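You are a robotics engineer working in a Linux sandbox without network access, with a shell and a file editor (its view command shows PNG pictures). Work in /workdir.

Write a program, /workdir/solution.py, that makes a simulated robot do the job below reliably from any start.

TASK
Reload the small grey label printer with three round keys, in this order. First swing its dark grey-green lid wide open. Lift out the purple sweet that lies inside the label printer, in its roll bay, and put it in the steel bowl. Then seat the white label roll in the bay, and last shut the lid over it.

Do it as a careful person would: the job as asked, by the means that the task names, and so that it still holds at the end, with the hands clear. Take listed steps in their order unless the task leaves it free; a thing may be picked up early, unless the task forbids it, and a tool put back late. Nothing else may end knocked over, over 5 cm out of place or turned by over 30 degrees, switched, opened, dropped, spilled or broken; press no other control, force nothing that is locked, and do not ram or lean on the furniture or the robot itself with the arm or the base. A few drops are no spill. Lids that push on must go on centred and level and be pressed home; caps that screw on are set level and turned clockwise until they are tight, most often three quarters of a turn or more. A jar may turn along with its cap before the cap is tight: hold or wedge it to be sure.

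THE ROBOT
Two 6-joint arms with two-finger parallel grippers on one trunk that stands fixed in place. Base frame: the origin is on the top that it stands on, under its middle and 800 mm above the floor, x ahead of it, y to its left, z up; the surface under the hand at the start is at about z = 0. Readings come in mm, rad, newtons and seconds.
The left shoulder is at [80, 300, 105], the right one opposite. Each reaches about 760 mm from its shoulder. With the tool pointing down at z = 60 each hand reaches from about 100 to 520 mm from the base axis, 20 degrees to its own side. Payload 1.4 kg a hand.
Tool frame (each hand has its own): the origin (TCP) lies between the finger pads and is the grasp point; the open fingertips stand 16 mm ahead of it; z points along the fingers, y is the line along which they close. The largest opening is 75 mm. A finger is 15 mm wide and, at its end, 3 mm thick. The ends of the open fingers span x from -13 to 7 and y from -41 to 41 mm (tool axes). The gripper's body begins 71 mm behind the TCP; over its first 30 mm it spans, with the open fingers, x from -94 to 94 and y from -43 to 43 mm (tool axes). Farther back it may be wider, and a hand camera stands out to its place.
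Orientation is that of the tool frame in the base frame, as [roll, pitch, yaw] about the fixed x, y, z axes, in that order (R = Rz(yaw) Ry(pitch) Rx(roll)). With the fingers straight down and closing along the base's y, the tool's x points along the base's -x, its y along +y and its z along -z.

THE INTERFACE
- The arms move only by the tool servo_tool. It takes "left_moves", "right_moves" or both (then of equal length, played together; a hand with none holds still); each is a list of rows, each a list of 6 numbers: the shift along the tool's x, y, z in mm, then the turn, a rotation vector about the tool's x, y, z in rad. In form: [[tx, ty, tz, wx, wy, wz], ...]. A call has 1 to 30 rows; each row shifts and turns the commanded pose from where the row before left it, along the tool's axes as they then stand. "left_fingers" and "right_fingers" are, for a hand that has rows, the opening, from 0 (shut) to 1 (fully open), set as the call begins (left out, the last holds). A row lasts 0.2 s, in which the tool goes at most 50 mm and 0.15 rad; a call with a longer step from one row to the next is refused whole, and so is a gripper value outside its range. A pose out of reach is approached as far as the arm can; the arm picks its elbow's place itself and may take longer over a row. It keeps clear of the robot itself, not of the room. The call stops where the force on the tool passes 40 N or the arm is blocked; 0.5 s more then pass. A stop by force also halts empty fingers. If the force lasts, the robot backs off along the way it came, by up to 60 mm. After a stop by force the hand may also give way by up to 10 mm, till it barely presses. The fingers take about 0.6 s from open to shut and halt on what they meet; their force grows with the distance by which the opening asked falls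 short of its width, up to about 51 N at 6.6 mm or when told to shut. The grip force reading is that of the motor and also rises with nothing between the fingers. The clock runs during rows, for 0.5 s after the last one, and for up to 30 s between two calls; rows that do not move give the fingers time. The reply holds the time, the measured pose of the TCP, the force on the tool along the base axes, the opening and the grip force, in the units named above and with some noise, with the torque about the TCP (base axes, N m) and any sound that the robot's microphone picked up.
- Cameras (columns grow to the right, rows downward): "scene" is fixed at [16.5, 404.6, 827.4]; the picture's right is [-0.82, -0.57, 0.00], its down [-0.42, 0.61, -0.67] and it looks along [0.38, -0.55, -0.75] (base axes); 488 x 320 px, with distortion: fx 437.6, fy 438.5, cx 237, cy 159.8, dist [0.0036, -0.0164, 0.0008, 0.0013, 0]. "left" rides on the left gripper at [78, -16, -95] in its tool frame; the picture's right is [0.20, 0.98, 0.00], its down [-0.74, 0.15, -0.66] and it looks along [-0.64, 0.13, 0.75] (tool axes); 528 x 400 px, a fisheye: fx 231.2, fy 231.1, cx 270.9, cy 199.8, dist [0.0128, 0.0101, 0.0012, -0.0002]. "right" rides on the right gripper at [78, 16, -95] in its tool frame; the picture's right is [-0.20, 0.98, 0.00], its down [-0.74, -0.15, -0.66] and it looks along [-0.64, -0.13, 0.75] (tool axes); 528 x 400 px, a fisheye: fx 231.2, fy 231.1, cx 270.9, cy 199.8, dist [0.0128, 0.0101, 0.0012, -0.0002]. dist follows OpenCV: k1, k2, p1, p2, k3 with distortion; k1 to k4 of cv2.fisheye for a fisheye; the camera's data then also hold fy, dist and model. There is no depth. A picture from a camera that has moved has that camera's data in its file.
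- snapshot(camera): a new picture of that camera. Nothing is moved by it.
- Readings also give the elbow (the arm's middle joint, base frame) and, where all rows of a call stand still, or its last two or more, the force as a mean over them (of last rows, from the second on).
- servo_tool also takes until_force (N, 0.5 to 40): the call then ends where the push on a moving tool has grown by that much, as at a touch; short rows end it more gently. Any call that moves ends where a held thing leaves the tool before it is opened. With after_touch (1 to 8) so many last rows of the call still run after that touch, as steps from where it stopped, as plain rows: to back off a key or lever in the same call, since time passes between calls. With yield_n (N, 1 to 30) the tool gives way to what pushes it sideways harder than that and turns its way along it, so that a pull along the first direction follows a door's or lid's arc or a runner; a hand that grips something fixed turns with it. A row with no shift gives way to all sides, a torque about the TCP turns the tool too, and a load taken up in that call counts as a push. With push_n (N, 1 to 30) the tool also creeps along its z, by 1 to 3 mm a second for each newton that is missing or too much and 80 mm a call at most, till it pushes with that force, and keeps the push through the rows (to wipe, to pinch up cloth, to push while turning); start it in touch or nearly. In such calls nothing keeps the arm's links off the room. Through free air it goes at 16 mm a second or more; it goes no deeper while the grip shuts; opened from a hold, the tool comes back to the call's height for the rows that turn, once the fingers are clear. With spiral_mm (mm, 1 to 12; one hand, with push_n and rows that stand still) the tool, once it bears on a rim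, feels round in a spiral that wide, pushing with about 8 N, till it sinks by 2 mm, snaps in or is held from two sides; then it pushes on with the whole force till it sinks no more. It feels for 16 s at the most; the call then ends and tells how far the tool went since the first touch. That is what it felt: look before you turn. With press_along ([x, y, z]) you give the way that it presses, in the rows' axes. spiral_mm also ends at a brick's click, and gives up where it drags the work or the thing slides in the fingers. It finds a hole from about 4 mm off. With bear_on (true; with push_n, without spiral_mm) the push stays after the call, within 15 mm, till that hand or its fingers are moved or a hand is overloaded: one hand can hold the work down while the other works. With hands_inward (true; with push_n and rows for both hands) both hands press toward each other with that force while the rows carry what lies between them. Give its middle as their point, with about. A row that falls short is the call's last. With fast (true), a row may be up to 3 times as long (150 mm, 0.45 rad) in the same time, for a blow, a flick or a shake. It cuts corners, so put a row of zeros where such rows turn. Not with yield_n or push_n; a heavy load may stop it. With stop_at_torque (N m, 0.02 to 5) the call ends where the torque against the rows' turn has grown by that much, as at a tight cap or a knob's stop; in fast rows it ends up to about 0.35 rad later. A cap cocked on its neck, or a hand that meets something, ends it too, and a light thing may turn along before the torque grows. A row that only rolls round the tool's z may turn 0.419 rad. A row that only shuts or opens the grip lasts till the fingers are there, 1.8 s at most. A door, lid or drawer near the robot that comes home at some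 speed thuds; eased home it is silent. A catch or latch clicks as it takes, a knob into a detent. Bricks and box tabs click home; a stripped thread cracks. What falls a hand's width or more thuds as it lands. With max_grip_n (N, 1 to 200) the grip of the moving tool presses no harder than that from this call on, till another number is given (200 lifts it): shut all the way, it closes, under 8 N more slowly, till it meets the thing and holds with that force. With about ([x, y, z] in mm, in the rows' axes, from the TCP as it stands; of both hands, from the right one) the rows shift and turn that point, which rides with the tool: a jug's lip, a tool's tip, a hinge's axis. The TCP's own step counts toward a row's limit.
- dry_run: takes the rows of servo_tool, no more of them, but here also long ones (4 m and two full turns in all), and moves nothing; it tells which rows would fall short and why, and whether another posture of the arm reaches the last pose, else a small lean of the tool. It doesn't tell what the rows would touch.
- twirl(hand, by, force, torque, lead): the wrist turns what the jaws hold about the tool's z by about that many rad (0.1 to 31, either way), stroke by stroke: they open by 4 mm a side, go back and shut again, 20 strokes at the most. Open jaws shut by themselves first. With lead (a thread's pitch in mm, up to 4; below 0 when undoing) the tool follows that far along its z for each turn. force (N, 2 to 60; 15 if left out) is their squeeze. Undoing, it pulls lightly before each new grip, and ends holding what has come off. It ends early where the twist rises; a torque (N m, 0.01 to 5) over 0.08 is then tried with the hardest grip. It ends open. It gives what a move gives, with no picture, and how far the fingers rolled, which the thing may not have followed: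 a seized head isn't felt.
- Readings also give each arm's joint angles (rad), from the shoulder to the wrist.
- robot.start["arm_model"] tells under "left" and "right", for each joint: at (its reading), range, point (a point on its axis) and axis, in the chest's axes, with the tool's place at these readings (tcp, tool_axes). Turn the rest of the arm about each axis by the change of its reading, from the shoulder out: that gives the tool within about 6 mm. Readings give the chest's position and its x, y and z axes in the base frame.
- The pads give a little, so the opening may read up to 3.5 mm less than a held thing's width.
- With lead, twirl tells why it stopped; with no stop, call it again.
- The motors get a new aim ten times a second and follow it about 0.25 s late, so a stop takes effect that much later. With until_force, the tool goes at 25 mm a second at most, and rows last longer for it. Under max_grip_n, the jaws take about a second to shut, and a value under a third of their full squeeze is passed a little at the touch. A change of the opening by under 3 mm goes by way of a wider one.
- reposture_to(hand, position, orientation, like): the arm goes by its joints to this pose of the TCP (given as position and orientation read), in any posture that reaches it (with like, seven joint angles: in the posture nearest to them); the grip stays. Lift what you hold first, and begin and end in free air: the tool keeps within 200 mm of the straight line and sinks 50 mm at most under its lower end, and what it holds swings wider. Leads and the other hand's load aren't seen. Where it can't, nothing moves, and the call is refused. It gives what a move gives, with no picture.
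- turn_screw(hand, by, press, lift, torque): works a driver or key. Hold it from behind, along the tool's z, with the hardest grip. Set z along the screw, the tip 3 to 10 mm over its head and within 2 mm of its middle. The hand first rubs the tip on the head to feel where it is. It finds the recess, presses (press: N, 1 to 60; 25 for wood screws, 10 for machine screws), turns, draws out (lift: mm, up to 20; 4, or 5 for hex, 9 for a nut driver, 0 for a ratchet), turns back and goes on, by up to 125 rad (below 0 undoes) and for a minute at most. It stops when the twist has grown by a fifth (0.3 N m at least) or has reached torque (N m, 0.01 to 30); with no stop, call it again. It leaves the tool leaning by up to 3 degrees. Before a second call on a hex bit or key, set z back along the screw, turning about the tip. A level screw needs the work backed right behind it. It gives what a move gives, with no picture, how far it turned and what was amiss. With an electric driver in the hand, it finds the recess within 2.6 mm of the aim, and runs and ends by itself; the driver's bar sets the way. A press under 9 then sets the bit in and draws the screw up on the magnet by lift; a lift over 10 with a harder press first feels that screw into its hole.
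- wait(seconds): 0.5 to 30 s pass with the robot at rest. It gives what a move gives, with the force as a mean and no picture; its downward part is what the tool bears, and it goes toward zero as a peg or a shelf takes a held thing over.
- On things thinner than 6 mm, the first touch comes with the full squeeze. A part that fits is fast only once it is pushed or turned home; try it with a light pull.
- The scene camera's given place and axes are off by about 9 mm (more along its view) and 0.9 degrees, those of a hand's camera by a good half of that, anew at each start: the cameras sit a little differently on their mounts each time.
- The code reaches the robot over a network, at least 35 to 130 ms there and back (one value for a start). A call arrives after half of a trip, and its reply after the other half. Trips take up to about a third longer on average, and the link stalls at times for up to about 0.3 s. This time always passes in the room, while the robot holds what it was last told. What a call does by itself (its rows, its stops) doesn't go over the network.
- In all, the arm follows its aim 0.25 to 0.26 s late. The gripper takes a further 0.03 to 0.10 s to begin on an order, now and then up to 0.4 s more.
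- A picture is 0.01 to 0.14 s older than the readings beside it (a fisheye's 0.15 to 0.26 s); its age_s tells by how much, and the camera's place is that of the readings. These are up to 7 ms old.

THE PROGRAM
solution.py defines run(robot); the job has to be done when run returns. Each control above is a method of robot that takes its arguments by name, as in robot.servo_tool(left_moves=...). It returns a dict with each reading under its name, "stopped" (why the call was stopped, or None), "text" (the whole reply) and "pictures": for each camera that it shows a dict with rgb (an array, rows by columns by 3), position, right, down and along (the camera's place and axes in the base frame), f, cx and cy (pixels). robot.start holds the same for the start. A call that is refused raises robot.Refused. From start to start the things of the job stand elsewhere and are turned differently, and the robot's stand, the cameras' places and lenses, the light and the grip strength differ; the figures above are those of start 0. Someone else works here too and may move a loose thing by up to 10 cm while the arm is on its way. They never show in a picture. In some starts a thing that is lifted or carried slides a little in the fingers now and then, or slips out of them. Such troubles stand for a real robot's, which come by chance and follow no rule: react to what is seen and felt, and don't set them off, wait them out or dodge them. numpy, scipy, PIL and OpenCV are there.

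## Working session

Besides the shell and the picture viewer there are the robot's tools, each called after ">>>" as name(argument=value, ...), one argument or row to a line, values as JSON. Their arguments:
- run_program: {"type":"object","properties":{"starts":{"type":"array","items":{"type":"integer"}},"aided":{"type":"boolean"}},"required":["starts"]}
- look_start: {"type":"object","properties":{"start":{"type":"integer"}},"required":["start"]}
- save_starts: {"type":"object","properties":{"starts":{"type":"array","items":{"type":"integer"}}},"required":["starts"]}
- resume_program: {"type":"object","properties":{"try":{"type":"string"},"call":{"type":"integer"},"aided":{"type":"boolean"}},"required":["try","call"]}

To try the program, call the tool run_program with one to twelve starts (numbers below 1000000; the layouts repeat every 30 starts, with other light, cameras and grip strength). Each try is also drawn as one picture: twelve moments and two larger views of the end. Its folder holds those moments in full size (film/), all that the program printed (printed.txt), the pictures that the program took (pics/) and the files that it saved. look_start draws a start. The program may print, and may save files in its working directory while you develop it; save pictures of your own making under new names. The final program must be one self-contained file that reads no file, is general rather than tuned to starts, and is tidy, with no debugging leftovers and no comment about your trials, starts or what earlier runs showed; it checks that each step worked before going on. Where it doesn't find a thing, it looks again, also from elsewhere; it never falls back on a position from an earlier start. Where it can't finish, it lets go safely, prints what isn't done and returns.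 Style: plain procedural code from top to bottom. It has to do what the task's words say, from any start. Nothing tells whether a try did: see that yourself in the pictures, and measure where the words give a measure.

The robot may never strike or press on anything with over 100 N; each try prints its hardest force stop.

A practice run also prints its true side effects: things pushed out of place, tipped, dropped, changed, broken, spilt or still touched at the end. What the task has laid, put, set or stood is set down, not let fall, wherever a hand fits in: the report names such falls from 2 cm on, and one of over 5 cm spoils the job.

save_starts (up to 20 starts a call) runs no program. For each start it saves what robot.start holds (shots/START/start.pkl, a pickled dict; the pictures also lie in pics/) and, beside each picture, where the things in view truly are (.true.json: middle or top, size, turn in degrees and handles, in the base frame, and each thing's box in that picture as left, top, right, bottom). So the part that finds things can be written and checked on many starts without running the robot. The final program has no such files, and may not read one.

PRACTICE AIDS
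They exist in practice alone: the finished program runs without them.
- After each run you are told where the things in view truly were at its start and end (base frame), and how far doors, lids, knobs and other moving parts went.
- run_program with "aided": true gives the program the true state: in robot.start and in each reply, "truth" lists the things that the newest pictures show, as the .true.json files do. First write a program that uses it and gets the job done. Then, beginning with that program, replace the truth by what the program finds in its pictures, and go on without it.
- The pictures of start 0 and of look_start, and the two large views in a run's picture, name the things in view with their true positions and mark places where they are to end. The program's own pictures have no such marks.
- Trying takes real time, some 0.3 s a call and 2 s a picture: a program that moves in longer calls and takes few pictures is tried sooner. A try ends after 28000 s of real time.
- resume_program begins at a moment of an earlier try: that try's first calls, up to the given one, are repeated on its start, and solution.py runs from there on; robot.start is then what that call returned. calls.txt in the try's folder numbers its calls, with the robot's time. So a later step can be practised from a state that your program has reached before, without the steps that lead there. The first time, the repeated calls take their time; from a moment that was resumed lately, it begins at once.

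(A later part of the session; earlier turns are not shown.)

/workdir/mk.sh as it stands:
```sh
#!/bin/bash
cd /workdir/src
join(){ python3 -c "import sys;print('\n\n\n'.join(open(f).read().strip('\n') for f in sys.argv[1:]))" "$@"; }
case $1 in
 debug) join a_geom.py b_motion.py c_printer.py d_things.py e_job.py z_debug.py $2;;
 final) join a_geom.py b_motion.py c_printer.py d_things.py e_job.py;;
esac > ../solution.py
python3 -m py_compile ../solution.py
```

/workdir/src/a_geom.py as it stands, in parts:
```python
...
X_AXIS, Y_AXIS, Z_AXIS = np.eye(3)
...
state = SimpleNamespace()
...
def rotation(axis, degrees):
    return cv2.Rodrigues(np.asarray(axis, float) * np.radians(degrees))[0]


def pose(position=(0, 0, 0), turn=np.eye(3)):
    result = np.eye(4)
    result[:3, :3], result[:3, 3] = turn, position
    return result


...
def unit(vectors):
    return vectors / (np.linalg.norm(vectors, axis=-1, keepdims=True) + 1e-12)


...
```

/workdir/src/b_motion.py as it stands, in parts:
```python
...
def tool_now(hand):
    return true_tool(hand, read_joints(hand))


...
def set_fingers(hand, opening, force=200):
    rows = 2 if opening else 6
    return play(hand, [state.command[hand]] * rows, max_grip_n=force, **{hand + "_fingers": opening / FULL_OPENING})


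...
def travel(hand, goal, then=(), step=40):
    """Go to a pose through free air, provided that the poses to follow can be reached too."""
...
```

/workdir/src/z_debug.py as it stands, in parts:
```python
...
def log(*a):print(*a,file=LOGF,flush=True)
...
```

```bash
cd /workdir && cat src/e_job.py
```

```text
# ---------------------------------------------------------------- looking about

def sweep_points(hand, distances, turns, height):
    foot = state.arms[hand].points[0] * (1, 1, 0)
    return [foot + rotation(Z_AXIS, -SIDE[hand] * turn) @ (distance, 0, height)
            for distance in distances for turn in turns]


def look_at_printer(hand, lids):
    """Find the printer anew, with its lid at one of these angles; if need be from elsewhere, or with the other hand."""
    others = [other for other in HANDS if other != hand]
    for looking, turn in product([hand, *others], (0, 25, -25)):
        use(looking)
        if face(looking, apply(printer_frame(), (0, 10, 88)), 115, [turn]) and see_printer(take_view(looking), lids):
            use(hand)
            return
        lids = list(dict.fromkeys([*lids, 0, LID_WIDE]))
    raise Stuck("the printer can't be made out")


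def find_printer():
    for hand in HANDS:
        for point in sweep_points(hand, (370, 480), (50, 25, 75, 0), 88):
            if face(hand, point, 130):
                view = take_view(hand)
                calibrate_mount(view)
                if see_printer(view):
                    return hand
        park(hand)
    raise Stuck("the printer wasn't found")


def calibrate(hand):
    """Look at the printer from several sides, so that this arm's errors become known."""
    good = 0
    for turn, lean in ((0, 0), (-35, -20), (35, 20), (-15, 10), (15, -10), (0, 0)):
        if good < 3 and face(hand, apply(printer_frame(), (0, 10, 88)), 115, [turn], lean):
            view = take_view(hand)
            calibrate_mount(view)
            good += see_printer(view)
    if good < 2:
        raise Stuck(f"the {hand} hand's camera doesn't make out the printer")


def use(hand):
    """Get the other hand out of the way."""
    if state.busy not in (None, hand):
        park(state.busy)
    state.busy = hand


def hands_for(point):
    """Both hands, the nearer one first."""
    return sorted(HANDS, key=lambda hand: np.linalg.norm(point - state.arms[hand].points[0]))


def sightings(find, looks):
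    """Look from one place after the other, and yield each hand that sees the thing, with the thing."""
    for hand, point, distance, turn in looks:
        use(hand)
        if face(hand, point, distance, [turn]):
            thing = find(take_view(hand))
            if thing is not None:
                yield hand, thing


def confirmed(find, looks, rise, distance):
    """A faint outline may be a chance match: a second look, steeply from above, has to show it at the same place."""
    for hand, thing in sightings(find, looks):
        for turns in ((15, -15, 45, -45), (-30, 30, 0, 60), (0, 30, -30, -60)):
            if not face(hand, thing.middle + (0, 0, rise), distance, np.multiply(turns, SIDE[hand]), 0, STEEP_TILTS):
                continue
            before, thing = thing, find(take_view(hand))
            if thing is None:
                break
            if thing.score > 0.3 and np.linalg.norm(thing.middle - before.middle) < 20:
                return thing
    return None


# ---------------------------------------------------------------- the lid

def fin_pose(side, tilt, angle, standoff=0):
    """The tool's pose for pinching the lid's fin from one side, with the lid at this angle."""
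    turn = pointing(90 + 90 * side, tilt)
    corner = np.array([side * (standoff - 10), FIN_Y, LID_TOP + 2 + standoff / 5])
    return printer_frame() @ lid_frame(angle) @ pose(corner - turn @ (7.4, 0, TIP), turn)


def fin_entry(side, tilt, angle):
    """Where the hand waits beside the fin; by an open lid, far enough out to pass its edge."""
    return fin_pose(side, tilt + angle / 12, angle, 55 + angle / 4)


def plan_swing(opening):
    """The hand, side and tilt with which the arm can follow the lid's arc, and the arc's end."""
    plans = []
    for hand, side, tilt in product(HANDS, (1, -1), range(55, 82, 2)):
        for end in range(LID_WIDE, LID_OPEN, -3) if opening else [0]:
            arc = [fin_pose(side, tilt, angle) for angle in np.linspace(state.lid, end, 5)]
            margin = reach_margin(hand, [fin_entry(side, tilt, state.lid), *arc, fin_entry(side, tilt, end)])
            if margin > 0.025:
                plans.append((end + 100 * min(margin, 0.08) - tilt / 5, hand, side, tilt, end))
                break
    return max(plans)[1:] if plans else None


def check_lid(hand):
    """Find the printer and its lid's angle anew; from beside its fin a shut lid shows only its edge."""
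    lids = [state.lid, 0] if state.lid > 5 else [0]
    doubt_printer(2, 1)
    if state.lid < 45 or not see_printer(take_view(hand), lids):
        look_at_printer(hand, lids)


def reach_fin(opening):
    """Bring a hand beside the fin, and return the plan for the swing."""
    for _ in range(5):
        plan = plan_swing(opening)
        if plan is None:
            raise Stuck("the lid's arc is out of reach")
        hand, side, tilt, _ = plan
        use(hand)
        set_fingers(hand, 30)
        entry = fin_entry(side, tilt, state.lid)
        if state.lid > 45:
            travel(hand, entry)
        check_lid(hand)
        if np.abs(gap(fin_entry(side, tilt, state.lid), entry)).max() < 10:
            if np.abs(gap(tool_now(hand), entry)).max() < 10 or travel(hand, entry):
                return plan
    raise Stuck("the lid's fin can't be reached")


def swing_lid(opening):
    hand, side, tilt, end = reach_fin(opening)
    start = state.lid
    near, grip = fin_pose(side, tilt, start, 25), fin_pose(side, tilt, start)
    if slide(hand, [fin_entry(side, tilt, start), near]) and settle(hand, near) and slide(hand, [grip], 8):
        settle(hand, grip, 1.5, 1, 4)
        set_fingers(hand, 0, 30)
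        if 2.5 < width(hand) < 9:
            eased = (1 - np.cos(np.linspace(0, np.pi, 28)[1:])) / 2
            arcs = [start + (max(end, 9) - start) * eased] + ([] if opening else [np.linspace(9, 0.5, 24)])
            for arc in arcs:
                slide(hand, [fin_pose(side, tilt, angle) for angle in arc], turn=8)
            held = inverse(printer_frame()) @ tool_now(hand)
            state.lid = max(0, -heading(held[1:3, 1] * -side))
        set_fingers(hand, 30)
    slide(hand, [fin_pose(side, tilt, state.lid, 25), fin_entry(side, tilt, state.lid)])
    check_lid(hand)


def open_lid():
    for _ in range(4):
        if state.lid < LID_OPEN:
            swing_lid(True)
    if state.lid < LID_OPEN:
        raise Stuck("the lid doesn't stay open")


def shut_lid():
    for _ in range(4):
        if state.lid > 2:
            swing_lid(False)
    if state.lid > 2:
        raise Stuck("the lid doesn't shut")


# ---------------------------------------------------------------- picking up

def go_to_best(hand, choices, opening, plenty):
    """Of (cost, way) pairs, travel to the first pose of the way with the most room that can be followed."""
    ranked = []
    for cost, way in choices:
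        between = [nudge(end, gap(start, end) / 3) for start, end in zip(way, way[1:])]
        space = hand_room(hand, way + between, opening)
        if space > 1:
            ranked.append((cost - min(space, plenty), len(ranked), way))
    tried, gripped = 0, width(hand)
    for _, _, way in sorted(ranked):
        if tried < 80 and holds(hand, gripped) and reach_margin(hand, way) > 0.04:
            tried += 1
            inward = pose(rotation(Z_AXIS, bearing(hand, way[-1][:3, 3])) @ (-7, 0, -3)) @ way[-1]
            if travel(hand, way[0], [*way[1:], inward], 25 if len(state.load[hand]) else 40):
                return way
    return None


def approach(hand, thing, find, ways, opening):
    """Go to where the best way to a thing begins, and return that way, set right by a new look; or None."""
    use(hand)
    set_fingers(hand, opening)
    for _ in range(4):
        way = go_to_best(hand, ways(hand, thing), opening, 12)
        if way is None:
            return None
        view = take_view(hand)
        if on_printer(thing.middle):
            doubt_printer(1, 0.5)
            see_printer(view)
        seen, before = find(view), thing_frame(thing)
        if seen is None or np.linalg.norm(seen.middle - thing.middle) > 30:
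            return None
        thing.middle, thing.yaw, thing.view = seen.middle, thing.yaw + wrapped(seen.yaw - thing.yaw, 180), view
        change = gap(thing_frame(thing), before)
        if np.linalg.norm(change[:3]) < 8 and abs(change[5]) < 6:
            return [thing_frame(thing) @ inverse(before) @ tool for tool in way]
    return None


def pick_up(hand, thing, way, size, force):
    """Grip a thing at the end of this way and lift it. Returns its pose in the tool's frame, or None."""
    (above, grasp), opening = way, width(hand)
    near = backed(grasp, 28)
    if slide(hand, [above, near]) and settle(hand, near) and slide(hand, [grasp], 8):
        settle(hand, grasp, 1.2, 1, 4)
        set_fingers(hand, 0, force)
        if size - 4 < width(hand) < size + 6:
            held = inverse(tool_now(hand)) @ thing_frame(thing)
            held[1, 3] = 0
            state.origin[hand] = grasp
            state.load[hand] = apply(held, list(product((-30, 0, 30), (-size / 2, size / 2), (-size / 2, size / 2))))
            slide(hand, [backed(grasp, 5, 12), backed(grasp, 60, 15)], 10)
            if holds(hand, size):
                return held
    let_go(hand, opening)
    slide(hand, [above])
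    return None


def put_back(hand):
    """Set down what the hand holds where it was taken."""
    origin = state.origin[hand]
    if origin is not None and width(hand) > 12 and travel(hand, backed(origin, 60, 15), step=25):
        slide(hand, [backed(origin, 5, 12), origin], 8)
        let_go(hand, width(hand) + 12)
        slide(hand, [backed(origin, 70)])


def holds(hand, size):
    return width(hand) > size - 8


def let_go(hand, opening):
    set_fingers(hand, opening)
    state.load[hand], state.origin[hand] = np.zeros((0, 3)), None


def on_printer(point):
    x, y, _ = apply(inverse(printer_frame()), point)
    return abs(x) < 62 and abs(y) < 112


# ---------------------------------------------------------------- the sweet

def locate_bowl(hints=()):
    looks = [(state.bowl_hand, point + (0, 0, 40), 190, 0) for point in hints]
    for distance, hand in product((450, 330), HANDS):
        looks += [(hand, point, 190, 0) for point in sweep_points(hand, (distance,), (15, 40, 0), 40)]
    bowl = confirmed(find_bowl, looks, 50, 130)
    if bowl is None:
        raise Stuck("the bowl wasn't found")
    state.bowl = bowl.middle


def locate_sweet(hand, lost_at):
    bay = apply(printer_frame(), (0, BAY_MIDDLE, 50))
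    front = wrapped(state.estimate[32] + 90 - bearing(hand, bay))
    looks = [(hand, bay, 115, np.clip(front + turn, -60, 60)) for turn in (0, 30)]
    around = [(hand, point, 170, 0) for point in sweep_points(hand, (350, 220, 450), (30, 55, 5, 80), 0)]
    under = [(hand, lost_at * (1, 1, 0), 170, 0)] if lost_at is not None else []
    over_bowl = [(hand, state.bowl + rotation(Z_AXIS, bearing(hand, state.bowl)) @ (beyond, 0, 10), 170, 0)
                 for beyond in (50, 80)]
    looks = looks[:1] + under + over_bowl + looks[1:] + around
    return next(sightings(find_sweet, looks), (hand, None))[1]


def hidden(hand, tool, sweet):
    """Whether the printer or the bowl would hide a sweet on the table from the hand's camera."""
    ends = apply(thing_frame(sweet), [(along, 0, 8) for along in (-15, 15)])
    sights = np.linspace(ends, (tool @ MOUNT[hand])[:3, 3], 25)
    return not on_printer(sweet.middle) and room(sights.reshape(-1, 3)) < 4


def bowl_overlap(points):
    """How far the bowl would have to give way for these points to be well outside it."""
    low = points[points[:, 2] < BOWL_HEIGHT + 8]
    wall = np.interp(low[:, 2], BOWL_WALL[:, 1], BOWL_WALL[:, 0]) + 8
    return np.max(wall - np.linalg.norm(low[:, :2] - state.bowl[:2], axis=1), initial=0)


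def sweet_ways(hand, sweet):
    """Ways to pinch the sweet across its width, or on the table from end to end too, each with a cost.
    Its edges are thin, so the pinch has to be square and deep; the fingertips keep off the ribs."""
    choices, flips = [], range(0, 360, 180 if on_printer(sweet.middle) else 90)
    tips = [(x, side * ((SWEET_WIDTH + SWEET_PLAY) / 2 + 3), z) for x, z in ((-13, 8), (-7, TIP), (0, TIP), (7.5, TIP))
            for side in (-1, 1)]
    swept = np.vstack([hand_points(hand, width(hand)) - Z_AXIS * back for back in (0, 25, 50)])
    for flip, skew, ahead, tilt, lean in product(flips, range(-15, 16, 5), (1, 3, 5), range(5, 45, 3), (0, -8, 8)):
        yaw = sweet.yaw + flip + skew
        if abs(wrapped(yaw - bearing(hand, sweet.middle))) < 110:
            tip = sweet.middle + rotation(Z_AXIS, yaw)[:, 0] * ahead
            tip[2] = max(2, tip[2] - 6.5) + 7 * np.sin(np.radians(tilt))
            grasp = backed(pose(tip, pointing(yaw, tilt, lean)), TIP)
            above, overlap = backed(grasp, 70), bowl_overlap(apply(grasp, swept))
            to_ribs = min(box_room(apply(inverse(printer_frame()) @ grasp, tips), *rib) for rib in RIBS)
            cost = abs(skew) / 5 + abs(ahead - 4) / 2 + 2 * abs(lean) + abs(tilt - 22) / 10 + 3 * max(0, 4 - to_ribs)
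            if overlap < 32:
                choices.append((cost + flip % 180 / 30 + 2 * overlap + 10 * hidden(hand, above, sweet), [above, grasp]))
    return choices


def in_bowl(sweet):
    return np.linalg.norm((sweet.middle - state.bowl)[:2]) < BOWL_RADIUS - 25


def bowl_ways(hand, held):
    """Ways to lay the sweet, nearly flat, on the middle of the bowl's floor."""
    choices = []
    upright = rotation(Z_AXIS, -heading(-held[0, :3])) @ held[:3, :3].T
    for turn, tilt in product((0, -20, 20, -40, 40), (0, 5, -5, 10, 15, 20, 25)):
        axes = rotation(Z_AXIS, bearing(hand, state.bowl) + turn) @ rotation(Y_AXIS, -tilt) @ upright
        middle = np.r_[state.bowl[:2], BOWL_FLOOR + SWEET_HEIGHT / 2 + 4 + abs(tilt) / 3 + state.bowl[2] / 2]
        place = pose(middle - axes @ held[:3, 3], axes)
        choices.append((abs(turn) / 20 + abs(tilt) / 4, [backed(place, 40, 60), place]))
    return choices


def put_in_bowl(hand, held, size):
    for _ in range(4):
        way = go_to_best(hand, bowl_ways(hand, held), size, 15)
        if not holds(hand, size):
            return False
        bowl = None if way is None else find_bowl(take_view(hand))
        if bowl is None or np.linalg.norm(bowl.middle - state.bowl) > 18:
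            locate_bowl([state.bowl])
            continue
        above, place = (pose((bowl.middle - state.bowl) * (1, 1, 0.5)) @ tool for tool in way)
        near, state.bowl = backed(place, 0, 15), bowl.middle
        if slide(hand, [above, near]) and settle(hand, near, 1.5) and slide(hand, [place], 5):
            let_go(hand, size + 2 * SWEET_PLAY)
            slide(hand, [near, above])
            return True
        slide(hand, [above])
    if holds(hand, size):
        raise Stuck("the bowl can't be reached")
    return False


def carry_sweet(hand, sweet):
    """Whether the sweet got picked up and set down in the bowl."""
    def find_again(view):
        return sweet if hidden(hand, tool_now(hand), sweet) else find_sweet(view)

    opening = SWEET_PLAY + (SWEET_WIDTH if on_printer(sweet.middle) else SWEET_LENGTH)
    way = approach(hand, sweet, find_again, sweet_ways, opening)
    if way is None:
        return False
    size = SWEET_WIDTH if abs(wrapped(heading(way[-1][:3, 1]) - sweet.yaw, 180)) > 45 else SWEET_LENGTH
    held = pick_up(hand, sweet, way, size, 18)
    return held is not None and put_in_bowl(hand, held, size)


def move_sweet():
    hand, placed = state.bowl_hand, True
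    sweet = locate_sweet(hand, None)
    for _ in range(8):
        if sweet is None or in_bowl(sweet):
            break
        placed = carry_sweet(hand, sweet)
        sweet = find_sweet(take_view(hand)) if placed else None
        if sweet is None:
            lost_at = tool_now(hand)[:3, 3]
            let_go(hand, FULL_OPENING)
            locate_bowl([state.bowl])
            sweet = locate_sweet(hand, lost_at)
    if sweet is None:
        raise Stuck("the sweet wasn't found")
    if not in_bowl(sweet):
        raise Stuck("the sweet can't be carried")
    if not placed:
        print("The sweet slipped from the fingers and fell into the bowl; it wasn't set down.")


# ---------------------------------------------------------------- the roll

def locate_roll(hints):
    looks = [(hands_for(point)[0], point * (1, 1, 0), 150, 0) for point in hints]
    hands = sorted(HANDS, key=lambda hand: hand == state.bowl_hand)
    for hand, distance in product(hands, (230, 370)):
        looks += [(hand, point, 165, 0) for point in sweep_points(hand, (distance,), (35, 75, 0), 0)]
    for hand, distance in product(hands, (300, 200, 400, 500)):
        looks += [(hand, point, 125, 15 * SIDE[hand]) for point in sweep_points(hand, (distance,), (20, 55, 0, 90), 0)]
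    return confirmed(find_roll, looks, 0, 100)


def outreach(hand, tools, roll):
    """How far the hand reaches low into the unknown space beyond the roll, out at the robot's side."""
    body = np.vstack([apply(tool, hand_points(hand, ROLL_OPENING)) for tool in tools])
    limit = max(SIDE[hand] * roll.middle[1] + 45, state.aside - 20)
    return max(0, np.minimum(SIDE[hand] * body[:, 1] - limit, 125 - body[:, 2]).max())


def roll_ways(hand, roll):
    """Ways to grip the roll across its axis, each with a cost."""
    choices = []
    for flip, tilt, lean in product((0, 180), range(-10, 40, 5), range(-30, 31, 10)):
        if abs(wrapped(roll.yaw + flip - bearing(hand, roll.middle))) < 115:
            grasp = backed(pose(roll.middle, pointing(roll.yaw + flip, tilt, lean)), 6.5)
            cost = abs(tilt - 15) / 5 + max(0, 5 - tilt) + abs(lean) / 6 + outreach(hand, [grasp], roll) / 2
            choices.append((cost, [backed(grasp, 70), grasp]))
    return choices


def freeing_ways(hand, roll):
    """Ways to come down off the roll's freer end, clear of the cord over it, to slide in and grip that end,
    and to draw the roll out from under the cord. The fingers push the cord aside as little as they can."""
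    choices, body, places = [], hand_points(hand, FREEING_OPENING), cord_pixels(roll.view)
    cord_points = np.vstack([at_height(roll.view, places, 2 * ROLL_RADIUS + rise) for rise in (2, 12, 22)])
    grip, off_end = X_AXIS * (ROLL_LENGTH / 2 - 6), X_AXIS * (ROLL_LENGTH / 2 + 13)
    for end in (0, 180) if len(places) else ():
        frame = thing_frame(roll) @ pose(turn=rotation(Z_AXIS, end))
        cord = apply(inverse(frame), cord_points) * (1, 1, 0)
        cord = cord[np.linalg.norm(cord, axis=1) < np.linalg.norm(cord, axis=1).min() + 50]
        normal = np.r_[np.linalg.eigh(np.cov(cord[:, :2].T))[1][:, 0], 0]
        normal *= np.sign(normal[0])
        covered, edge = np.percentile(cord @ normal, (50, 98))
        draw = normal * (edge + 25 + np.abs(normal) @ (ROLL_LENGTH / 2, ROLL_RADIUS, 0))
        if room(apply(frame, [draw + (along, 0, 10) for along in (-30, 0, 30)])) < ROLL_RADIUS + 9:
            continue
        for yaw, tilt, lean in product((0, 180), range(-10, 50, 5), range(-20, 21, 10)):
            tool = backed(pose(turn=pointing(yaw, tilt, lean)), 9.5)
            points = apply(tool, body)
            overlap = edge - (points[(points[:, 2] > 10) & (points[:, 2] < 45)] @ normal).min()
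            entry = off_end + normal * max(0, overlap + 5 - normal @ off_end)
            stations = entry + (0, 0, 70), entry, off_end, grip, grip + draw, grip + draw + (0, 0, 70)
            way = [frame @ pose(station) @ tool for station in stations]
            push = max(0, overlap - normal @ grip)
            if hand_room(hand, way, FREEING_OPENING) > 8:
                choices.append((covered / 5 + (push + outreach(hand, way, roll)) / 2 + abs(lean) / 10, way))
    return choices


def free_roll(hand, roll):
    """Draw the roll out from under the cord. False if the hand didn't get there."""
    way = approach(hand, roll, find_roll, freeing_ways, FREEING_OPENING)
    if way is None:
        return False
    above, entry, off_end, grasp, drawn, clear = way
    near, way_out = backed(entry, 0, 25), [above]
    if slide(hand, [above, near]) and settle(hand, near):
        way_out = [off_end, entry, above]
        if slide(hand, [entry, off_end, grasp], 6):
            settle(hand, grasp, 1.2, 1, 4)
            set_fingers(hand, 0, 25)
            if holds(hand, 2 * ROLL_RADIUS):
                slide(hand, [backed(grasp, 0, 2), backed(drawn, 0, 2), drawn], 5)
                way_out = [drawn, clear]
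            set_fingers(hand, FREEING_OPENING)
    slide(hand, way_out, 10)
    return True


def in_bay(roll):
    x, y, z = apply(inverse(printer_frame()), roll.middle)
    return (abs(x) < 25 and abs(y - BAY_MIDDLE) < 9 and abs(z - BAY_FLOOR - ROLL_RADIUS) < 6
            and abs(wrapped(roll.yaw - state.estimate[32], 180)) < 12)


def bay_ways(held):
    """Ways to lower the roll, level and across the printer, between the bay's ribs."""
    choices = []
    level = np.degrees(np.arctan(held[2, 0] / -held[0, 0]))
    for yaw, extra, swing, lean in product((0, 180), (0, 4, 8, 12, 16, 20), (0, 10, 20), (0, -8, 8)):
        way = []
        for rise, tilt in ((70, extra + swing), (35, extra + swing / 2), (0.5 + extra / 2, extra)):
            axes = pointing(yaw, level + tilt, lean)
            middle = np.array([0, BAY_MIDDLE, BAY_FLOOR + ROLL_RADIUS + rise])
            way.append(printer_frame() @ pose(middle - axes @ held[:3, 3], axes))
        choices.append((extra + swing / 5 + abs(lean) / 4, way))
    return choices


def put_in_bay(hand, held):
    for _ in range(5):
        way = go_to_best(hand, bay_ways(held), 54, 12)
        if not holds(hand, 2 * ROLL_RADIUS):
            return False
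        view, before, was_held = take_view(hand), printer_frame(), held
        doubt_printer(1, 0.5)
        if not see_printer(view) or way is None:
            way = None
            look_at_printer(hand, [state.lid, 0])
        if state.lid < LID_OPEN:
            put_back(hand)
            break
        held = roll_in_hand(view, held)
        moved = np.r_[gap(printer_frame(), before), gap(held, was_held)]
        if way is not None and np.abs(moved).max() < 4:
            above, lower, seat = (printer_frame() @ inverse(before) @ tool for tool in way)
            if slide(hand, [above, lower], 10) and settle(hand, lower) and slide(hand, [seat], 6):
                let_go(hand, 54)
                state.seated = True
                slide(hand, [lower, above])
                return True
            slide(hand, [lower, above])
    if holds(hand, 2 * ROLL_RADIUS):
        raise Stuck("the bay can't be reached")
    return False


def seat_roll():
    roll, misses = locate_roll([]), 0
    for _ in range(12):
        if roll is None:
            raise Stuck("the roll wasn't found")
        if in_bay(roll):
            return
        open_lid()
        hand, placed = hands_for(roll.middle)[misses % 3 == 2], False
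        way = None if under_cord(roll) else approach(hand, roll, find_roll, roll_ways, ROLL_OPENING)
        if under_cord(roll):
            misses += not free_roll(hand, roll)
        elif way is None:
            misses += 1
        else:
            held = pick_up(hand, roll, way, 2 * ROLL_RADIUS, 25)
            placed = held is not None and put_in_bay(hand, held)
        hints = [tool_now(hand)[:3, 3], roll.middle]
        roll = find_roll(take_view(hand)) if placed else None
        if roll is None or not in_bay(roll):
            let_go(hand, FULL_OPENING)
            look_at_printer(hand, [state.lid, 0])
            roll = locate_roll(hints)
    if roll is None or not in_bay(roll):
        raise Stuck("the roll can't be seated")


# ---------------------------------------------------------------- the job

def begin(robot):
    state.robot, state.reply = robot, robot.start
    state.arms = {hand: arm_model(robot.start, hand) for hand in HANDS}
    state.aside = state.arms["left"].points[0][1]
    state.estimate, state.doubt = np.zeros(33), np.diag(np.array(ARM_DOUBT * 2 + [0] * 3) ** 2)
    state.command = {hand: read_tool(hand) for hand in HANDS}
    state.lead = {hand: np.zeros(6) for hand in HANDS}
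    state.load = {hand: np.zeros((0, 3)) for hand in HANDS}
    state.origin = {hand: None for hand in HANDS}
    state.lid = state.bowl = state.bowl_hand = state.busy = None
    state.seated = False


def survey():
    for hand in HANDS:
        park(hand)
    state.busy = find_printer()
    calibrate(state.busy)
    others = [hand for hand in HANDS if hand != state.busy]
    locate_bowl()
    state.bowl_hand = hands_for(state.bowl)[0]
    use(others[0])
    calibrate(others[0])


def withdraw(hand):
    """Leave the hand empty and clear of everything."""
    put_back(hand)
    if state.origin[hand] is None and width(hand) < 12:
        set_fingers(hand, 30)
    park(hand)


def run(robot):
    begin(robot)
    steps = [("find the printer and the bowl", survey), ("open the lid", open_lid),
             ("put the sweet in the bowl", move_sweet), ("seat the roll", seat_roll), ("shut the lid", shut_lid)]
    try:
        while steps:
            steps[0][1]()
            steps.pop(0)
        print("Done: the sweet is in the bowl, the roll is seated and the lid is shut.")
    except (Stuck, robot.Refused) as reason:
        print(f"Stopped: {reason}. Not done: {'; '.join(name for name, _ in steps)}.")
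    for hand in sorted(HANDS, key=lambda hand: hand != state.busy):
        try:
            withdraw(hand)
        except robot.Refused as reason:
            print(f"The {hand} hand can't withdraw: {reason}")
```

```bash
cd /workdir && cat src/b_motion.py src/d_things.py; cat src/z_debug.py
```

```text
# ---------------------------------------------------------------- moving

def read_tool(hand):
    angles = state.reply[hand + "_orientation"]
    return pose(state.reply[hand + "_position"], Rotation.from_euler("xyz", angles).as_matrix())


def read_joints(hand):
    joints = np.array(state.reply[hand + "_joint angles"])[JOINTS]
    exact = solve(hand, read_tool(hand), joints)
    return joints if exact is None else exact


def tool_now(hand):
    return true_tool(hand, read_joints(hand))


def width(hand):
    return state.reply[hand + "_gripper_width"]


def rows_through(start, poses, step, turn):
    rows = []
    for goal in poses:
        change = gap(goal, start)
        count = int(max(np.linalg.norm(change[:3]) / step, np.linalg.norm(change[3:]) / turn)) + 1
        for _ in range(count):
            axes = start[:3, :3]
            rows.append([*(change[:3] @ axes / count), *np.radians(change[3:] @ axes / count)])
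            start = nudge(start, change / count)
    return np.array(rows).tolist()


def play(hand, poses, step=40, turn=8, **options):
    """Command these poses, as the readings have them. False if the arm didn't get through."""
    rows = rows_through(state.command[hand], poses, step, turn)
    for first in range(0, len(rows), 30):
        state.reply = state.robot.servo_tool(**{hand + "_moves": rows[first:first + 30]}, **options)
        if state.reply["stopped"] or "out of reach" in state.reply["text"]:
            state.command[hand], state.lead[hand] = read_tool(hand), np.zeros(6)
            return False
    state.command[hand] = poses[-1]
    return True


def set_fingers(hand, opening, force=200):
    rows = 2 if opening else 6
    return play(hand, [state.command[hand]] * rows, max_grip_n=force, **{hand + "_fingers": opening / FULL_OPENING})


def slide(hand, poses, step=15, turn=5):
    """Take the tool on straight lines through these true poses."""
    joints, commands = read_joints(hand), []
    for goal in poses:
        joints, margin = joints_for(hand, goal, joints)
        if margin < -0.5:
            return False
        commands.append(nudge(forward(hand, joints), state.lead[hand]))
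    return play(hand, commands, step, turn)


def settle(hand, goal, tolerance=1.0, tries=3, most=15):
    """Let the command lead by as much as the soft joints trail it; a larger miss means a touch."""
    for _ in range(tries):
        miss = gap(goal, tool_now(hand))
        if not tolerance < np.linalg.norm(miss[:3]) < most:
            break
        state.lead[hand] = np.clip(state.lead[hand] + miss * np.repeat([0.8, 0.5], 3), -8, 8)
        slide(hand, [goal])
    return np.linalg.norm(gap(goal, tool_now(hand))[:3]) < tolerance + 3


def rest_pose(hand):
    foot = state.arms[hand].points[0]
    return pose((foot[0] + 270, foot[1] - 15 * SIDE[hand], 200), pointing(0, 22))


def joint_path(corners):
    path = []
    for start, end in zip(corners, corners[1:]):
        count = int(np.abs(end - start).max() / 0.085) + 1
        if np.abs(end - start).max() > 1e-6:
            path += [start + (end - start) * share for share in np.arange(1, count + 1) / count]
    return path or [corners[-1]]


def detours(hand, joints):
    """Postures near this one: as it is, lifted by the shoulder, and drawn in toward the arm's foot."""
    lifted = [joints - (0, lift, 0, 0, 0, 0) for lift in (0, 0.15, 0.3, 0.45)]
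    tool = true_tool(hand, joints)
    inward = rotation(Z_AXIS, bearing(hand, tool[:3, 3])) @ (-1, 0, 0.15)
    drawn = [joints_for(hand, pose(inward * distance) @ tool, joints) for distance in (80, 160)]
    return lifted + [posture for posture, margin in drawn if margin > 0.02]


def routes(hand, goal):
    """Ways in joint space that keep the hand and its load clear of things: short ones first, one for each
    detour by which to set out."""
    start, (end, margin) = read_joints(hand), joints_for(hand, goal)
    if margin < 0.02 or wrist_room(hand, end) < 0:
        return
    points = np.vstack([hand_points(hand, width(hand)), state.load[hand]])

    @cache
    def rooms(*joints):
        return np.array([room(apply(true_tool(hand, np.array(joints)), points)), wrist_room(hand, np.array(joints))])

    rest = joints_for(hand, rest_pose(hand))[0]
    paths = [(joint_path([start, first, *between, last, end]), tuple(first))
             for first, between, last in product(detours(hand, start), ([], [rest]), detours(hand, end))]
    paths.sort(key=lambda entry: len(entry[0]))
    offered = set()
    for wanted in (25, 10):
        needed = np.min([(wanted, 0), rooms(*start) - 3, rooms(*end) - 3], 0)
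        for path, first in paths:
            if first not in offered and all((rooms(*joints) > needed).all() for joints in path):
                offered.add(first)
                yield path


def passes(hand, poses):
    """Whether the robot would get through these poses without meeting itself."""
    poses = poses[::-1][::len(poses) // 25 + 1][::-1]
    rows = rows_through(state.command[hand], poses, 1000, 170)
    return "fall short" not in state.robot.dry_run(**{hand + "_moves": rows})["text"]


def travel(hand, goal, then=(), step=40):
    """Go to a pose through free air, provided that the poses to follow can be reached too."""
    following = [forward(hand, joints_for(hand, later)[0]) for later in then]
    for path in islice(routes(hand, goal), 3):
        poses = [forward(hand, joints) for joints in path]
        if passes(hand, poses + following):
            state.lead[hand] = np.zeros(6)
            return play(hand, poses + poses[-1:], step)
    return False


def park(hand):
    return any(travel(hand, rest_pose(hand)) for _ in range(3))


def face(hand, point, distance, turns=(0,), lean=0, tilts=(20, 30, 10, 40, 0, 50)):
    """Point the fingers at a place from some distance, which brings it into the camera's view.
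    Only the space between the arms is known to be free, so the hand stays within that."""
    point = np.clip(point, (-np.inf, -state.aside, 0), (np.inf, state.aside, np.inf))
    for extra, tilt, turn in product((0, 30), tilts, turns):
        goal = backed(pose(point, pointing(bearing(hand, point) + turn, tilt, lean)), distance + extra)
        if (abs(backed(goal, 150)[1, 3]) < state.aside + 15 and reach_margin(hand, [goal]) > 0.05
                and hand_room(hand, [goal], width(hand)) > 20 and travel(hand, goal)):
            return True
    return False


# ---------------------------------------------------------------- finding the roll and the bowl by their outlines

def open_depths(view):
    """For each pixel, how far the camera sees before the printer is in the way; 0 where the pixel isn't free."""
    camera = inverse(printer_frame()) @ view.camera
    places = np.stack(np.meshgrid(*(np.arange(0, size, 2) + 0.5 for size in view.grey.shape[::-1])), -1)
    sights = rays(view, places).reshape(-1, 3) @ printer_frame()[:3, :3]
    depths = cast(printer_boxes(state.lid), camera[:3, 3], sights)[0].reshape(places.shape[:2])
    return np.minimum(depths, 1e4).repeat(2, 0).repeat(2, 1) * view.free


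def shrunk(image, by):
    return cv2.erode(image, cv2.getStructuringElement(cv2.MORPH_ELLIPSE, (2 * by + 1,) * 2))


def light_depths(view):
    """The same without the edges of the printer and of dark things, which would mislead."""
    return shrunk(open_depths(view), 5) * shrunk(np.uint8(view.grey > 0.4), 3)


def at_pixels(image, places):
    columns = places[..., 0].round().astype(int).clip(0, image.shape[1] - 1)
    rows = places[..., 1].round().astype(int).clip(0, image.shape[0] - 1)
    return image[rows, columns]


def edge_maps(view, spread, usable):
    """For twelve directions of the normal: how clearly a sharp edge, however faint, runs near each pixel."""
    fine = gradients(view, 0.7)
    sharp = np.linalg.norm(fine, axis=2) - np.linalg.norm(gradients(view, 2.5), axis=2)
    grain = np.median(np.abs(sharp[view.free > 0]))
    clear = np.clip((sharp - grain) / (0.003 + 2 * grain), 0, 1) * usable
    angle = np.arctan2(fine[..., 1], fine[..., 0])
    maps = [-shrunk(-(clear * np.cos(angle - k * np.pi / 12) ** 10).astype(np.float32), spread) for k in range(12)]
    return np.dstack([cv2.GaussianBlur(each, (0, 0), 0.8) - cv2.GaussianBlur(each, (0, 0), 14) for each in maps])


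def outline_scores(view, maps, depths, points, tangents, weights):
    """How well each of many outlines lies on the picture's edges; the less of it shows, the less it counts."""
    places, normals = edge_normals(view, points, tangents, view.camera)
    seen = weights * (at_pixels(depths, places) > np.linalg.norm(points - view.camera[:3, 3], axis=-1))
    direction = (np.arctan2(normals[..., 1], normals[..., 0]) * 12 / np.pi).round().astype(int) % 12
    votes = np.take_along_axis(at_pixels(maps, places), direction[..., None], -1)[..., 0]
    return 2 * (votes * seen).sum(1) / (seen + 0.6).sum(1)


def best_match(view, depths, outline, guesses, steps, plausible=None):
    """Refine the best of many guesses, which lie steps apart. Returns the best one's score and values."""
    best = 0, None
    if not len(guesses):
        return best
    wide, narrow, guesses = edge_maps(view, 3, depths > 0), edge_maps(view, 0, depths > 0), np.array(guesses, float)
    scores = np.concatenate([outline_scores(view, wide, depths, *outline(part, 1))
                             for part in np.array_split(guesses, len(guesses) // 1000 + 1)])
    offsets = np.array(list(product(*(np.linspace(-step, step, 7) if step else [0] for step in steps))))
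    for _ in range(8):
        guess = guesses[scores.argmax()]
        scores[(np.abs(guesses - guess) <= 1.5 * np.array(steps)).all(1)] = -1
        for scale in (1, 0.5, 0.2):
            fine = outline_scores(view, narrow, depths, *outline(guess + offsets * scale, 2))
            guess = guess + offsets[fine.argmax()] * scale
        if fine.max() > best[0] and (plausible is None or plausible(guess)):
            best = fine.max(), guess
    return best


def places_in_view(view, height, step, reach):
    """A grid of places at one height that the camera sees, out to some distance from it."""
    span = np.arange(-reach, reach, step)
    grid = np.stack(np.meshgrid(span, span, [0]), -1).reshape(-1, 3) + (*view.camera[:2, 3], height)
    near = np.linalg.norm(grid - view.camera[:3, 3], axis=1) < reach
    return grid[near & (np.linalg.norm(project(view, grid) - view.centre + (0, 40), axis=1) < 240)]


def roll_outline(view, middles, axes, density):
    """The rims and sides of rolls as the camera sees them: points, tangents and weights."""
    middles, axes = middles[:, None], axes[:, None]
    sight = view.camera[:3, 3] - middles
    along = (sight * axes).sum(-1, keepdims=True)
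    radial = sight - along * axes
    limit = np.arccos(np.minimum(1, ROLL_RADIUS / np.linalg.norm(radial, axis=-1, keepdims=True)))
    toward = unit(radial)
    across = np.cross(axes, toward)
    slant = np.sin(limit) * (unit(sight) * toward).sum(-1, keepdims=True)
    around = np.linspace(-np.pi, np.pi, 14 * density, endpoint=False)[:, None]
    stations = np.linspace(-0.43, 0.43, 6 * density)[:, None] * ROLL_LENGTH
    points, tangents, weights = [], [], []
    for side in (-1, 1):
        points.append(middles + axes * side * ROLL_LENGTH / 2
                      + ROLL_RADIUS * (toward * np.cos(around) + across * np.sin(around)))
        tangents.append(across * np.cos(around) - toward * np.sin(around))
        weights.append((np.abs(around) < limit) | (along * side > ROLL_LENGTH / 2 + 10))
        points.append(middles + axes * stations
                      + ROLL_RADIUS * (toward * np.cos(limit) + side * across * np.sin(limit)))
        tangents.append(axes + 0 * stations)
        weights.append(np.clip(2 * slant - 0.3, 0, 1) + 0 * stations)
    points, tangents, weights = (np.concatenate(part, 1) for part in (points, tangents, weights))
    return points, tangents, weights[..., 0] * np.clip((points[..., 2] - middles[..., 2] + ROLL_RADIUS) / 14, 0.2, 1)


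def thing_frame(thing):
    return pose(thing.middle, rotation(Z_AXIS, thing.yaw))


def roll_surface(middle, yaw, angles):
    """Points on a lying roll, at these angles from its ridge."""
    local = [(s, ROLL_RADIUS * np.sin(angle), ROLL_RADIUS * np.cos(angle))
             for s in np.linspace(-26, 26, 27) for angle in np.radians(angles)]
    return apply(pose(middle, rotation(Z_AXIS, yaw)), local)


def find_roll(view):
    """The roll, lying in the bay or on the table; out at the robot's side, among other things, it has to be plainer."""
    def outline(values, density):
        yaws = np.radians(values[:, 3])
        return roll_outline(view, values[:, :3], np.c_[np.cos(yaws), np.sin(yaws), 0 * yaws], density)

    def white(values):
        points = roll_surface(values[:3], values[3], (-20, 0, 20))
        places = project(view, points)
        seen = at_pixels(depths, places) > np.linalg.norm(points - view.camera[:3, 3], axis=1)
        return seen.mean() > 0.3 and np.percentile(sample(view.grey, places[seen]), 60) > 0.7

    depths = open_depths(view)
    in_printer = [(*apply(printer_frame(), (x, BAY_MIDDLE + y, BAY_FLOOR + ROLL_RADIUS + 1)), yaw)
                  for x, y, yaw in product(range(-25, 26, 5), range(-35, 36, 5), range(0, 180, 12))]
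    score, values = best_match(view, depths, outline, in_printer if state.lid > 45 else [], (5, 5, 0, 12), white)
    if score < 0.45:
        places = places_in_view(view, ROLL_RADIUS, 5, 320)
        x, y, _ = apply(inverse(printer_frame()), places).T
        places = places[(abs(x) > 78) | (y < -85) | (y > 128)]
        on_table = [(*place, yaw) for place, yaw in product(places, range(0, 180, 12))]
        score, values = best_match(view, light_depths(view), outline, on_table, (5, 5, 0, 12), white)
    if score and abs(values[1]) > state.aside + 20:
        score -= 0.1
    return SimpleNamespace(middle=values[:3], yaw=values[3], score=score, view=view) if score > 0.2 else None


def roll_in_hand(view, held):
    """The roll's pose in the tool's frame: it may have slid or pivoted between the fingers."""
    tool = true_tool(view.hand, view.joints)

    def outline(values, density):
        pitch = np.radians(values[:, 3])
        axes = np.c_[np.cos(pitch), 0 * pitch, np.sin(pitch)] @ tool[:3, :3].T
        return roll_outline(view, apply(tool, values[:, :3]), axes, density)

    guesses = list(product(range(-24, 25, 3), [0], range(-9, 25, 3), range(-60, 61, 6)))
    score, values = best_match(view, free_pixels(view, []) * 1e4, outline, guesses, (3, 1, 3, 6))
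    return pose(values[:3] * (1, 0, 1), rotation(Y_AXIS, -values[3])) if score > 0.3 else held


def cord_pixels(view):
    black = np.uint8((view.grey < 0.38) & (shrunk(open_depths(view), 4) > 1000))
    _, patches, sizes, _ = cv2.connectedComponentsWithStats(black)
    return np.argwhere(black & (sizes[:, 2:4].max(1) > 30)[patches])[:, ::-1]


def under_cord(roll):
    """Whether the printer's black cord runs over the roll, and so hides a part of it."""
    view, places = roll.view, cord_pixels(roll.view)
    outline = cv2.convexHull(project(view, roll_surface(roll.middle, roll.yaw, range(0, 360, 20))).astype(np.int32))
    in_front = at_pixels(shrunk(cv2.fillConvexPoly(np.zeros_like(view.free), outline, 1), 2), places) > 0
    along, across, _ = apply(inverse(thing_frame(roll)), at_height(view, places, 2 * ROLL_RADIUS + 8)).T
    return np.sum(in_front & (np.abs(along) < ROLL_LENGTH / 2 + 5) & (np.abs(across) < ROLL_RADIUS + 5)) > 8


def find_bowl(view):
    """The place where the bowl stands, from the two circles of its rim, which enclose dull steel."""
    angles = np.linspace(0, 2 * np.pi, 60, endpoint=False)
    circle = np.c_[np.cos(angles), np.sin(angles), 0 * angles]

    def outline(middles, density):
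        radial = circle[::2 // density]
        points = middles[:, None] + np.vstack([radial * BOWL_RADIUS, radial * BOWL_MOUTH])
        return points, np.tile(np.cross(Z_AXIS, radial), (2, 1)), np.ones(points.shape[:2])

    def tone(middle, radii, percentile):
        places = project(view, middle + np.vstack([circle * radius for radius in radii]))
        places = places[at_pixels(view.free, places) > 0]
        return np.percentile(sample(view.grey, places), percentile) if len(places) else np.nan

    def dull(middle):
        return tone(middle, (30, 50, 70), 50) < 0.78 * tone(middle, (110, 125, 150), 80)

    places = np.vstack([places_in_view(view, BOWL_HEIGHT + rise, 5, 480) for rise in (-3, 3)])
    x, y, _ = apply(inverse(printer_frame()), places).T
    places = places[((abs(x) > 140) | (abs(y) > 180)) & (unit(view.camera[:3, 3] - places)[:, 2] > 0.3)]
    score, middle = best_match(view, light_depths(view), outline, places, (5, 5, 3), dull)
    return SimpleNamespace(middle=middle - (0, 0, BOWL_HEIGHT), score=score) if score > 0.22 else None


# ---------------------------------------------------------------- finding the sweet by its colour

def purple_patches(view):
    """The outlines of the picture's purple patches."""
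    rgb = cv2.GaussianBlur(view.rgb.astype(np.float32), (0, 0), 0.8)
    red, green, blue = np.moveaxis(rgb / np.median(rgb[view.grey > 0.8], 0), -1, 0)
    purple = ((blue - green) / (blue + green + 0.1) > 0.1) & (red > green) & (view.free > 0)
    purple = cv2.morphologyEx(np.uint8(purple), cv2.MORPH_CLOSE, np.ones((5, 5), np.uint8))
    contours = cv2.findContours(purple, cv2.RETR_EXTERNAL, cv2.CHAIN_APPROX_NONE)[0]
    return [cv2.convexHull(contour)[:, 0] for contour in contours if len(contour) > 15]


def resting_height(view, pixel):
    """The height of a sweet seen at this pixel: on the printer's top, in its bay, in the bowl or on the table."""
    x, y, _ = apply(inverse(printer_frame()), at_height(view, pixel, 94))
    if abs(x) < 60 and -66 < y < -6:
        return 94
    x, y, _ = apply(inverse(printer_frame()), at_height(view, pixel, 49))
    if abs(x) < 55 and (-6 < y < 106 or -112 < y < -66):
        return 49 if y > -6 else 43
    to_rim, to_floor = (np.linalg.norm((at_height(view, pixel, z) - state.bowl)[:2]) for z in (BOWL_HEIGHT, 10))
    if to_rim < BOWL_RADIUS:
        return 10 if to_floor < 60 else 25
    return SWEET_HEIGHT / 2 if to_floor > 60 else None


def find_sweet(view):
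    """The purple patch that is most nearly of the sweet's size."""
    sweet, least = None, 1
    for patch in purple_patches(view):
        height = resting_height(view, patch.mean(0))
        if height is not None:
            middle, sides, angle = cv2.minAreaRect(np.float32(at_height(view, patch, height + 1.5)[:, :2]))
            misfit = max(abs(max(sides) - SWEET_LENGTH) / 18, abs(min(sides) - SWEET_WIDTH) / 10)
            if misfit < least and np.linalg.norm(middle - view.camera[:2, 3]) < 350:
                least = misfit
                sweet = SimpleNamespace(middle=np.array([*middle, height]), yaw=angle + 90 * (sides[1] > sides[0]))
    return sweet




import pickle,time,sys,traceback
np.set_printoptions(precision=1,suppress=True,linewidth=200)
TRUTH={};VIEWS=[];LOGF=open('log.txt','w')
def log(*a):print(*a,file=LOGF,flush=True)
def _note(r):
    for t in r.get('truth',[]):TRUTH[t['name']]=t
def _f(r):
    if isinstance(r,SimpleNamespace):return ' '.join('%s=%s'%(k,np.round(v,1)) for k,v in vars(r).items() if k in('middle','yaw'))+(' s%.2f'%r.score if hasattr(r,'score') else '')+(' CORD' if getattr(r,'cord',None) is not None else '')
    if isinstance(r,np.ndarray) and r.shape==(4,4):return 'P%s z%s'%(r[:3,3],(r[:3,2]*100).round())
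    if isinstance(r,list):return '[%d %s]'%(len(r),_f(r[-1]) if r and isinstance(r[-1],np.ndarray) else '')
    if callable(r):return r.__name__
    return str(np.round(r,1)) if isinstance(r,(float,np.ndarray)) else str(r)[:100]
def take_view(hand):
    r=state.robot.snapshot(camera=hand);_note(r);v=make_view(hand,r['pictures'][hand]);v.truth=r.get('truth',[])
    v.by=[f.name for f in traceback.extract_stack()[-8:-1] if f.name!='w'];v.n=len(VIEWS);v.clock=state.reply['clock'];v.load=len(state.load[hand])
    v.st=SimpleNamespace(lid=state.lid,bowl=state.bowl,seated=state.seated,estimate=state.estimate.copy(),doubt=state.doubt.copy())
    VIEWS.append(v);log('  view',v.n,hand,v.by[-3:],'t',v.clock,'lid true',TRUTH.get('lid of the label printer',{}).get('now'));return v
def _wrap(name,extra=None,args=True):
    f=globals()[name]
    def w(*a,**k):
        t=time.process_time();r=f(*a,**k);log(name,*([_f(x) for x in a if not hasattr(x,'rgb')] if args else ()),'->',_f(r),extra(*a) if extra else '','(%.1fs)'%(time.process_time()-t) if time.process_time()-t>1 else '');return r
    w.__name__=name;globals()[name]=w
def _mv(hand,*a):
    r=state.reply;ex=[l for l in r['text'].split('\n') if not l.startswith(('clock','left_','right_','chest','stops so')) and 'allow a turn' not in l]
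    return 't%.1f e%s F%s w%.1f/%.0f %s'%(r['clock'],gap(read_tool(hand),nudge(state.command[hand],-state.lead[hand])),np.round(r[hand+'_ft_force']),width(hand),r[hand+'_finger_force'],ex or '')
for _n in('slide','settle','travel','set_fingers'):_wrap(_n,_mv)
_tp=trust_printer
def trust_printer(v,fit):
    r=_tp(v,fit)
    if r:v.fit=fit
    return r
_wrap('see_printer',lambda v,*a:'%.2f n%d lid %.1f (%.2f) %s'%(v.fit.share,v.fit.count,v.fit.lid,v.fit.lid_share,state.estimate[30:]) if hasattr(v,'fit') else '',False)
def _tr(name):
    def f(v,*a):
        t=TRUTH.get(name);p=TRUTH.get('label printer')
        if not t or not p:return ''
        return 'TRUE %s %s'%(apply(printer_frame()@inverse(pose([*p['centre'][:2],0],rotation(Z_AXIS,p['yaw']))),t['centre']),t['yaw'])
    return f
for _n,_t in(('find_sweet','purple sweet'),('find_bowl','steel mixing bowl'),('find_roll','label roll')):_wrap(_n,_tr(_t),False)
for _n in('plan_swing','roll_in_hand','go_to_best','pick_up','free_roll','under_cord'):_wrap(_n,None,False)
_run=run
def run(robot):
    _note(robot.start)
    try:_run(robot)
    except Exception:log(traceback.format_exc());print(traceback.format_exc()[-600:])
    log(state.estimate[:30].reshape(2,15))
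    pickle.dump((state.arms,state.estimate,[{k:x for k,x in vars(v).items() if k not in('grey','free')} for v in VIEWS]),open('views.pkl','wb'))
```

```bash
cd /workdir && cat > src/x_drop.py <<'E'
_pib=put_in_bowl;_first=[True]
def put_in_bowl(hand,held,size):
    if _first:
        _first.clear();r=np.random.default_rng(int(abs(state.estimate[30])*1e4))
        t=tool_now(hand);d=(state.bowl-t[:3,3])*(1,1,0);n=np.linalg.norm(d)
        goal=pose(unit(d)*(n-r.uniform(100,130))+np.r_[r.normal(0,12,2),15])@t@pose(turn=rotation(Z_AXIS,r.uniform(-50,50)))
        log('INJECT',travel(hand,goal,step=25),goal[:3,3])
        set_fingers(hand,34);set_fingers(hand,2)
    return _pib(hand,held,size)
def seat_roll():pass
def shut_lid():pass
E
./mk.sh debug x_drop.py; cat src/a_geom.py | sed -n 1,120p; cat lg.sh
```

```text
"""Reload the label printer: lid open, sweet into the bowl, roll into the bay, lid shut.

Lengths are in mm, angles in degrees and joint angles in rad. A pose is a 4 x 4 matrix.
The printer's frame stands on the table under its middle, with y toward the hinge and z up.
The printer also serves as the target on which the arms and their cameras are calibrated.
"""
from functools import cache
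from itertools import islice, product
from types import SimpleNamespace

import cv2
import numpy as np
from scipy.ndimage import map_coordinates
from scipy.spatial.transform import Rotation

HANDS = ("left", "right")
SIDE = {"left": 1, "right": -1}
JOINTS = [0, 1, 3, 4, 5, 6]
X_AXIS, Y_AXIS, Z_AXIS = np.eye(3)
FULL_OPENING = 75
TIP = 16
STEEP_TILTS = (-5, 0, 5, 10, 20, 30, 40, 50)

HINGE = np.array([0, 111, 89.0])
LID_TOP = 95.4
LID_OPEN, LID_WIDE = 88, 103
FIN_Y = 1.4
BAY_FLOOR = 39
BAY_MIDDLE = 50
SWEET_LENGTH, SWEET_WIDTH, SWEET_HEIGHT = 46, 24, 12
SWEET_PLAY = 8
ROLL_RADIUS, ROLL_LENGTH = 21.3, 60
ROLL_OPENING, FREEING_OPENING = 62, 52
BOWL_RADIUS, BOWL_MOUTH, BOWL_HEIGHT, BOWL_FLOOR = 95, 83.5, 79, 4

state = SimpleNamespace()


class Stuck(Exception):
    """A step can't be finished."""


# ---------------------------------------------------------------- geometry

def rotation(axis, degrees):
    return cv2.Rodrigues(np.asarray(axis, float) * np.radians(degrees))[0]


def pose(position=(0, 0, 0), turn=np.eye(3)):
    result = np.eye(4)
    result[:3, :3], result[:3, 3] = turn, position
    return result


def inverse(frame):
    return pose(-frame[:3, 3] @ frame[:3, :3], frame[:3, :3].T)


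def apply(frame, points):
    return np.asarray(points, float) @ frame[:3, :3].T + frame[:3, 3]


def unit(vectors):
    return vectors / (np.linalg.norm(vectors, axis=-1, keepdims=True) + 1e-12)


def gap(goal, start):
    """Shift and rotation vector from one pose to another."""
    turn = cv2.Rodrigues(goal[:3, :3] @ start[:3, :3].T)[0].ravel()
    return np.r_[goal[:3, 3] - start[:3, 3], np.degrees(turn)]


def nudge(frame, change):
    return pose(frame[:3, 3] + change[:3], rotation(change[3:6], 1) @ frame[:3, :3])


def backed(tool, distance, rise=0):
    """The tool's pose drawn back along its fingers, and raised."""
    return pose((0, 0, rise)) @ tool @ pose((0, 0, -distance))


def pointing(yaw, tilt, lean=0):
    """Fingers down, then tipped by tilt toward the heading yaw and leaning sideways."""
    return rotation(Z_AXIS, yaw) @ rotation(X_AXIS, lean) @ rotation(Y_AXIS, 180 - tilt)


def heading(vector):
    return np.degrees(np.arctan2(vector[1], vector[0]))


def wrapped(degrees, period=360):
    return (degrees + period / 2) % period - period / 2


def lid_frame(angle):
    return pose(HINGE, rotation(X_AXIS, -angle)) @ pose(-HINGE)


def slopes(function, values):
    """A function's value and its Jacobian."""
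    here = function(values)
    steps = np.eye(len(values)) * 1e-3
    return here, np.array([function(values + step) - here for step in steps]).T / 1e-3


# ---------------------------------------------------------------- arms and their calibration

# The estimate holds, for each arm: 6 joint offsets, the camera's shift and turn on its mount
# and a shift of the whole arm; and at its end the printer's x, y and yaw.
ARM_PART = {"left": slice(0, 15), "right": slice(15, 30)}
ARM_DOUBT = [1.2] * 3 + [4] * 3 + [5] * 3 + [0.4] * 3 + [4] * 3
MOUNT = {"left": pose((78, -16, -95), rotation((-34.35, -28.0, 74.75), 1)),
         "right": pose((78, 16, -95), rotation((-29.5, -36.25, 96.85), 1))}
# The outline, in x and z, of the air over the counter in which the wrists may move.
FREE_AIR = np.float32([(-600, -100), (725, -100), (725, 220), (535, 405), (490, 405), (490, 545), (385, 545),
                       (385, 1000), (-600, 1000)])


def arm_model(start, hand):
    model = start["arm_model"][hand]
#!/bin/bash
# lg.sh RUN [grep pattern]
f=$(ls -d /workdir/runs/$1* | tail -1)/log.txt
sed 's/ z\[[^]]*\]//g; s/  */ /g' $f | grep -v "^settle.*True" | grep -E "${2:-.}" | cut -c1-${3:-170}
```

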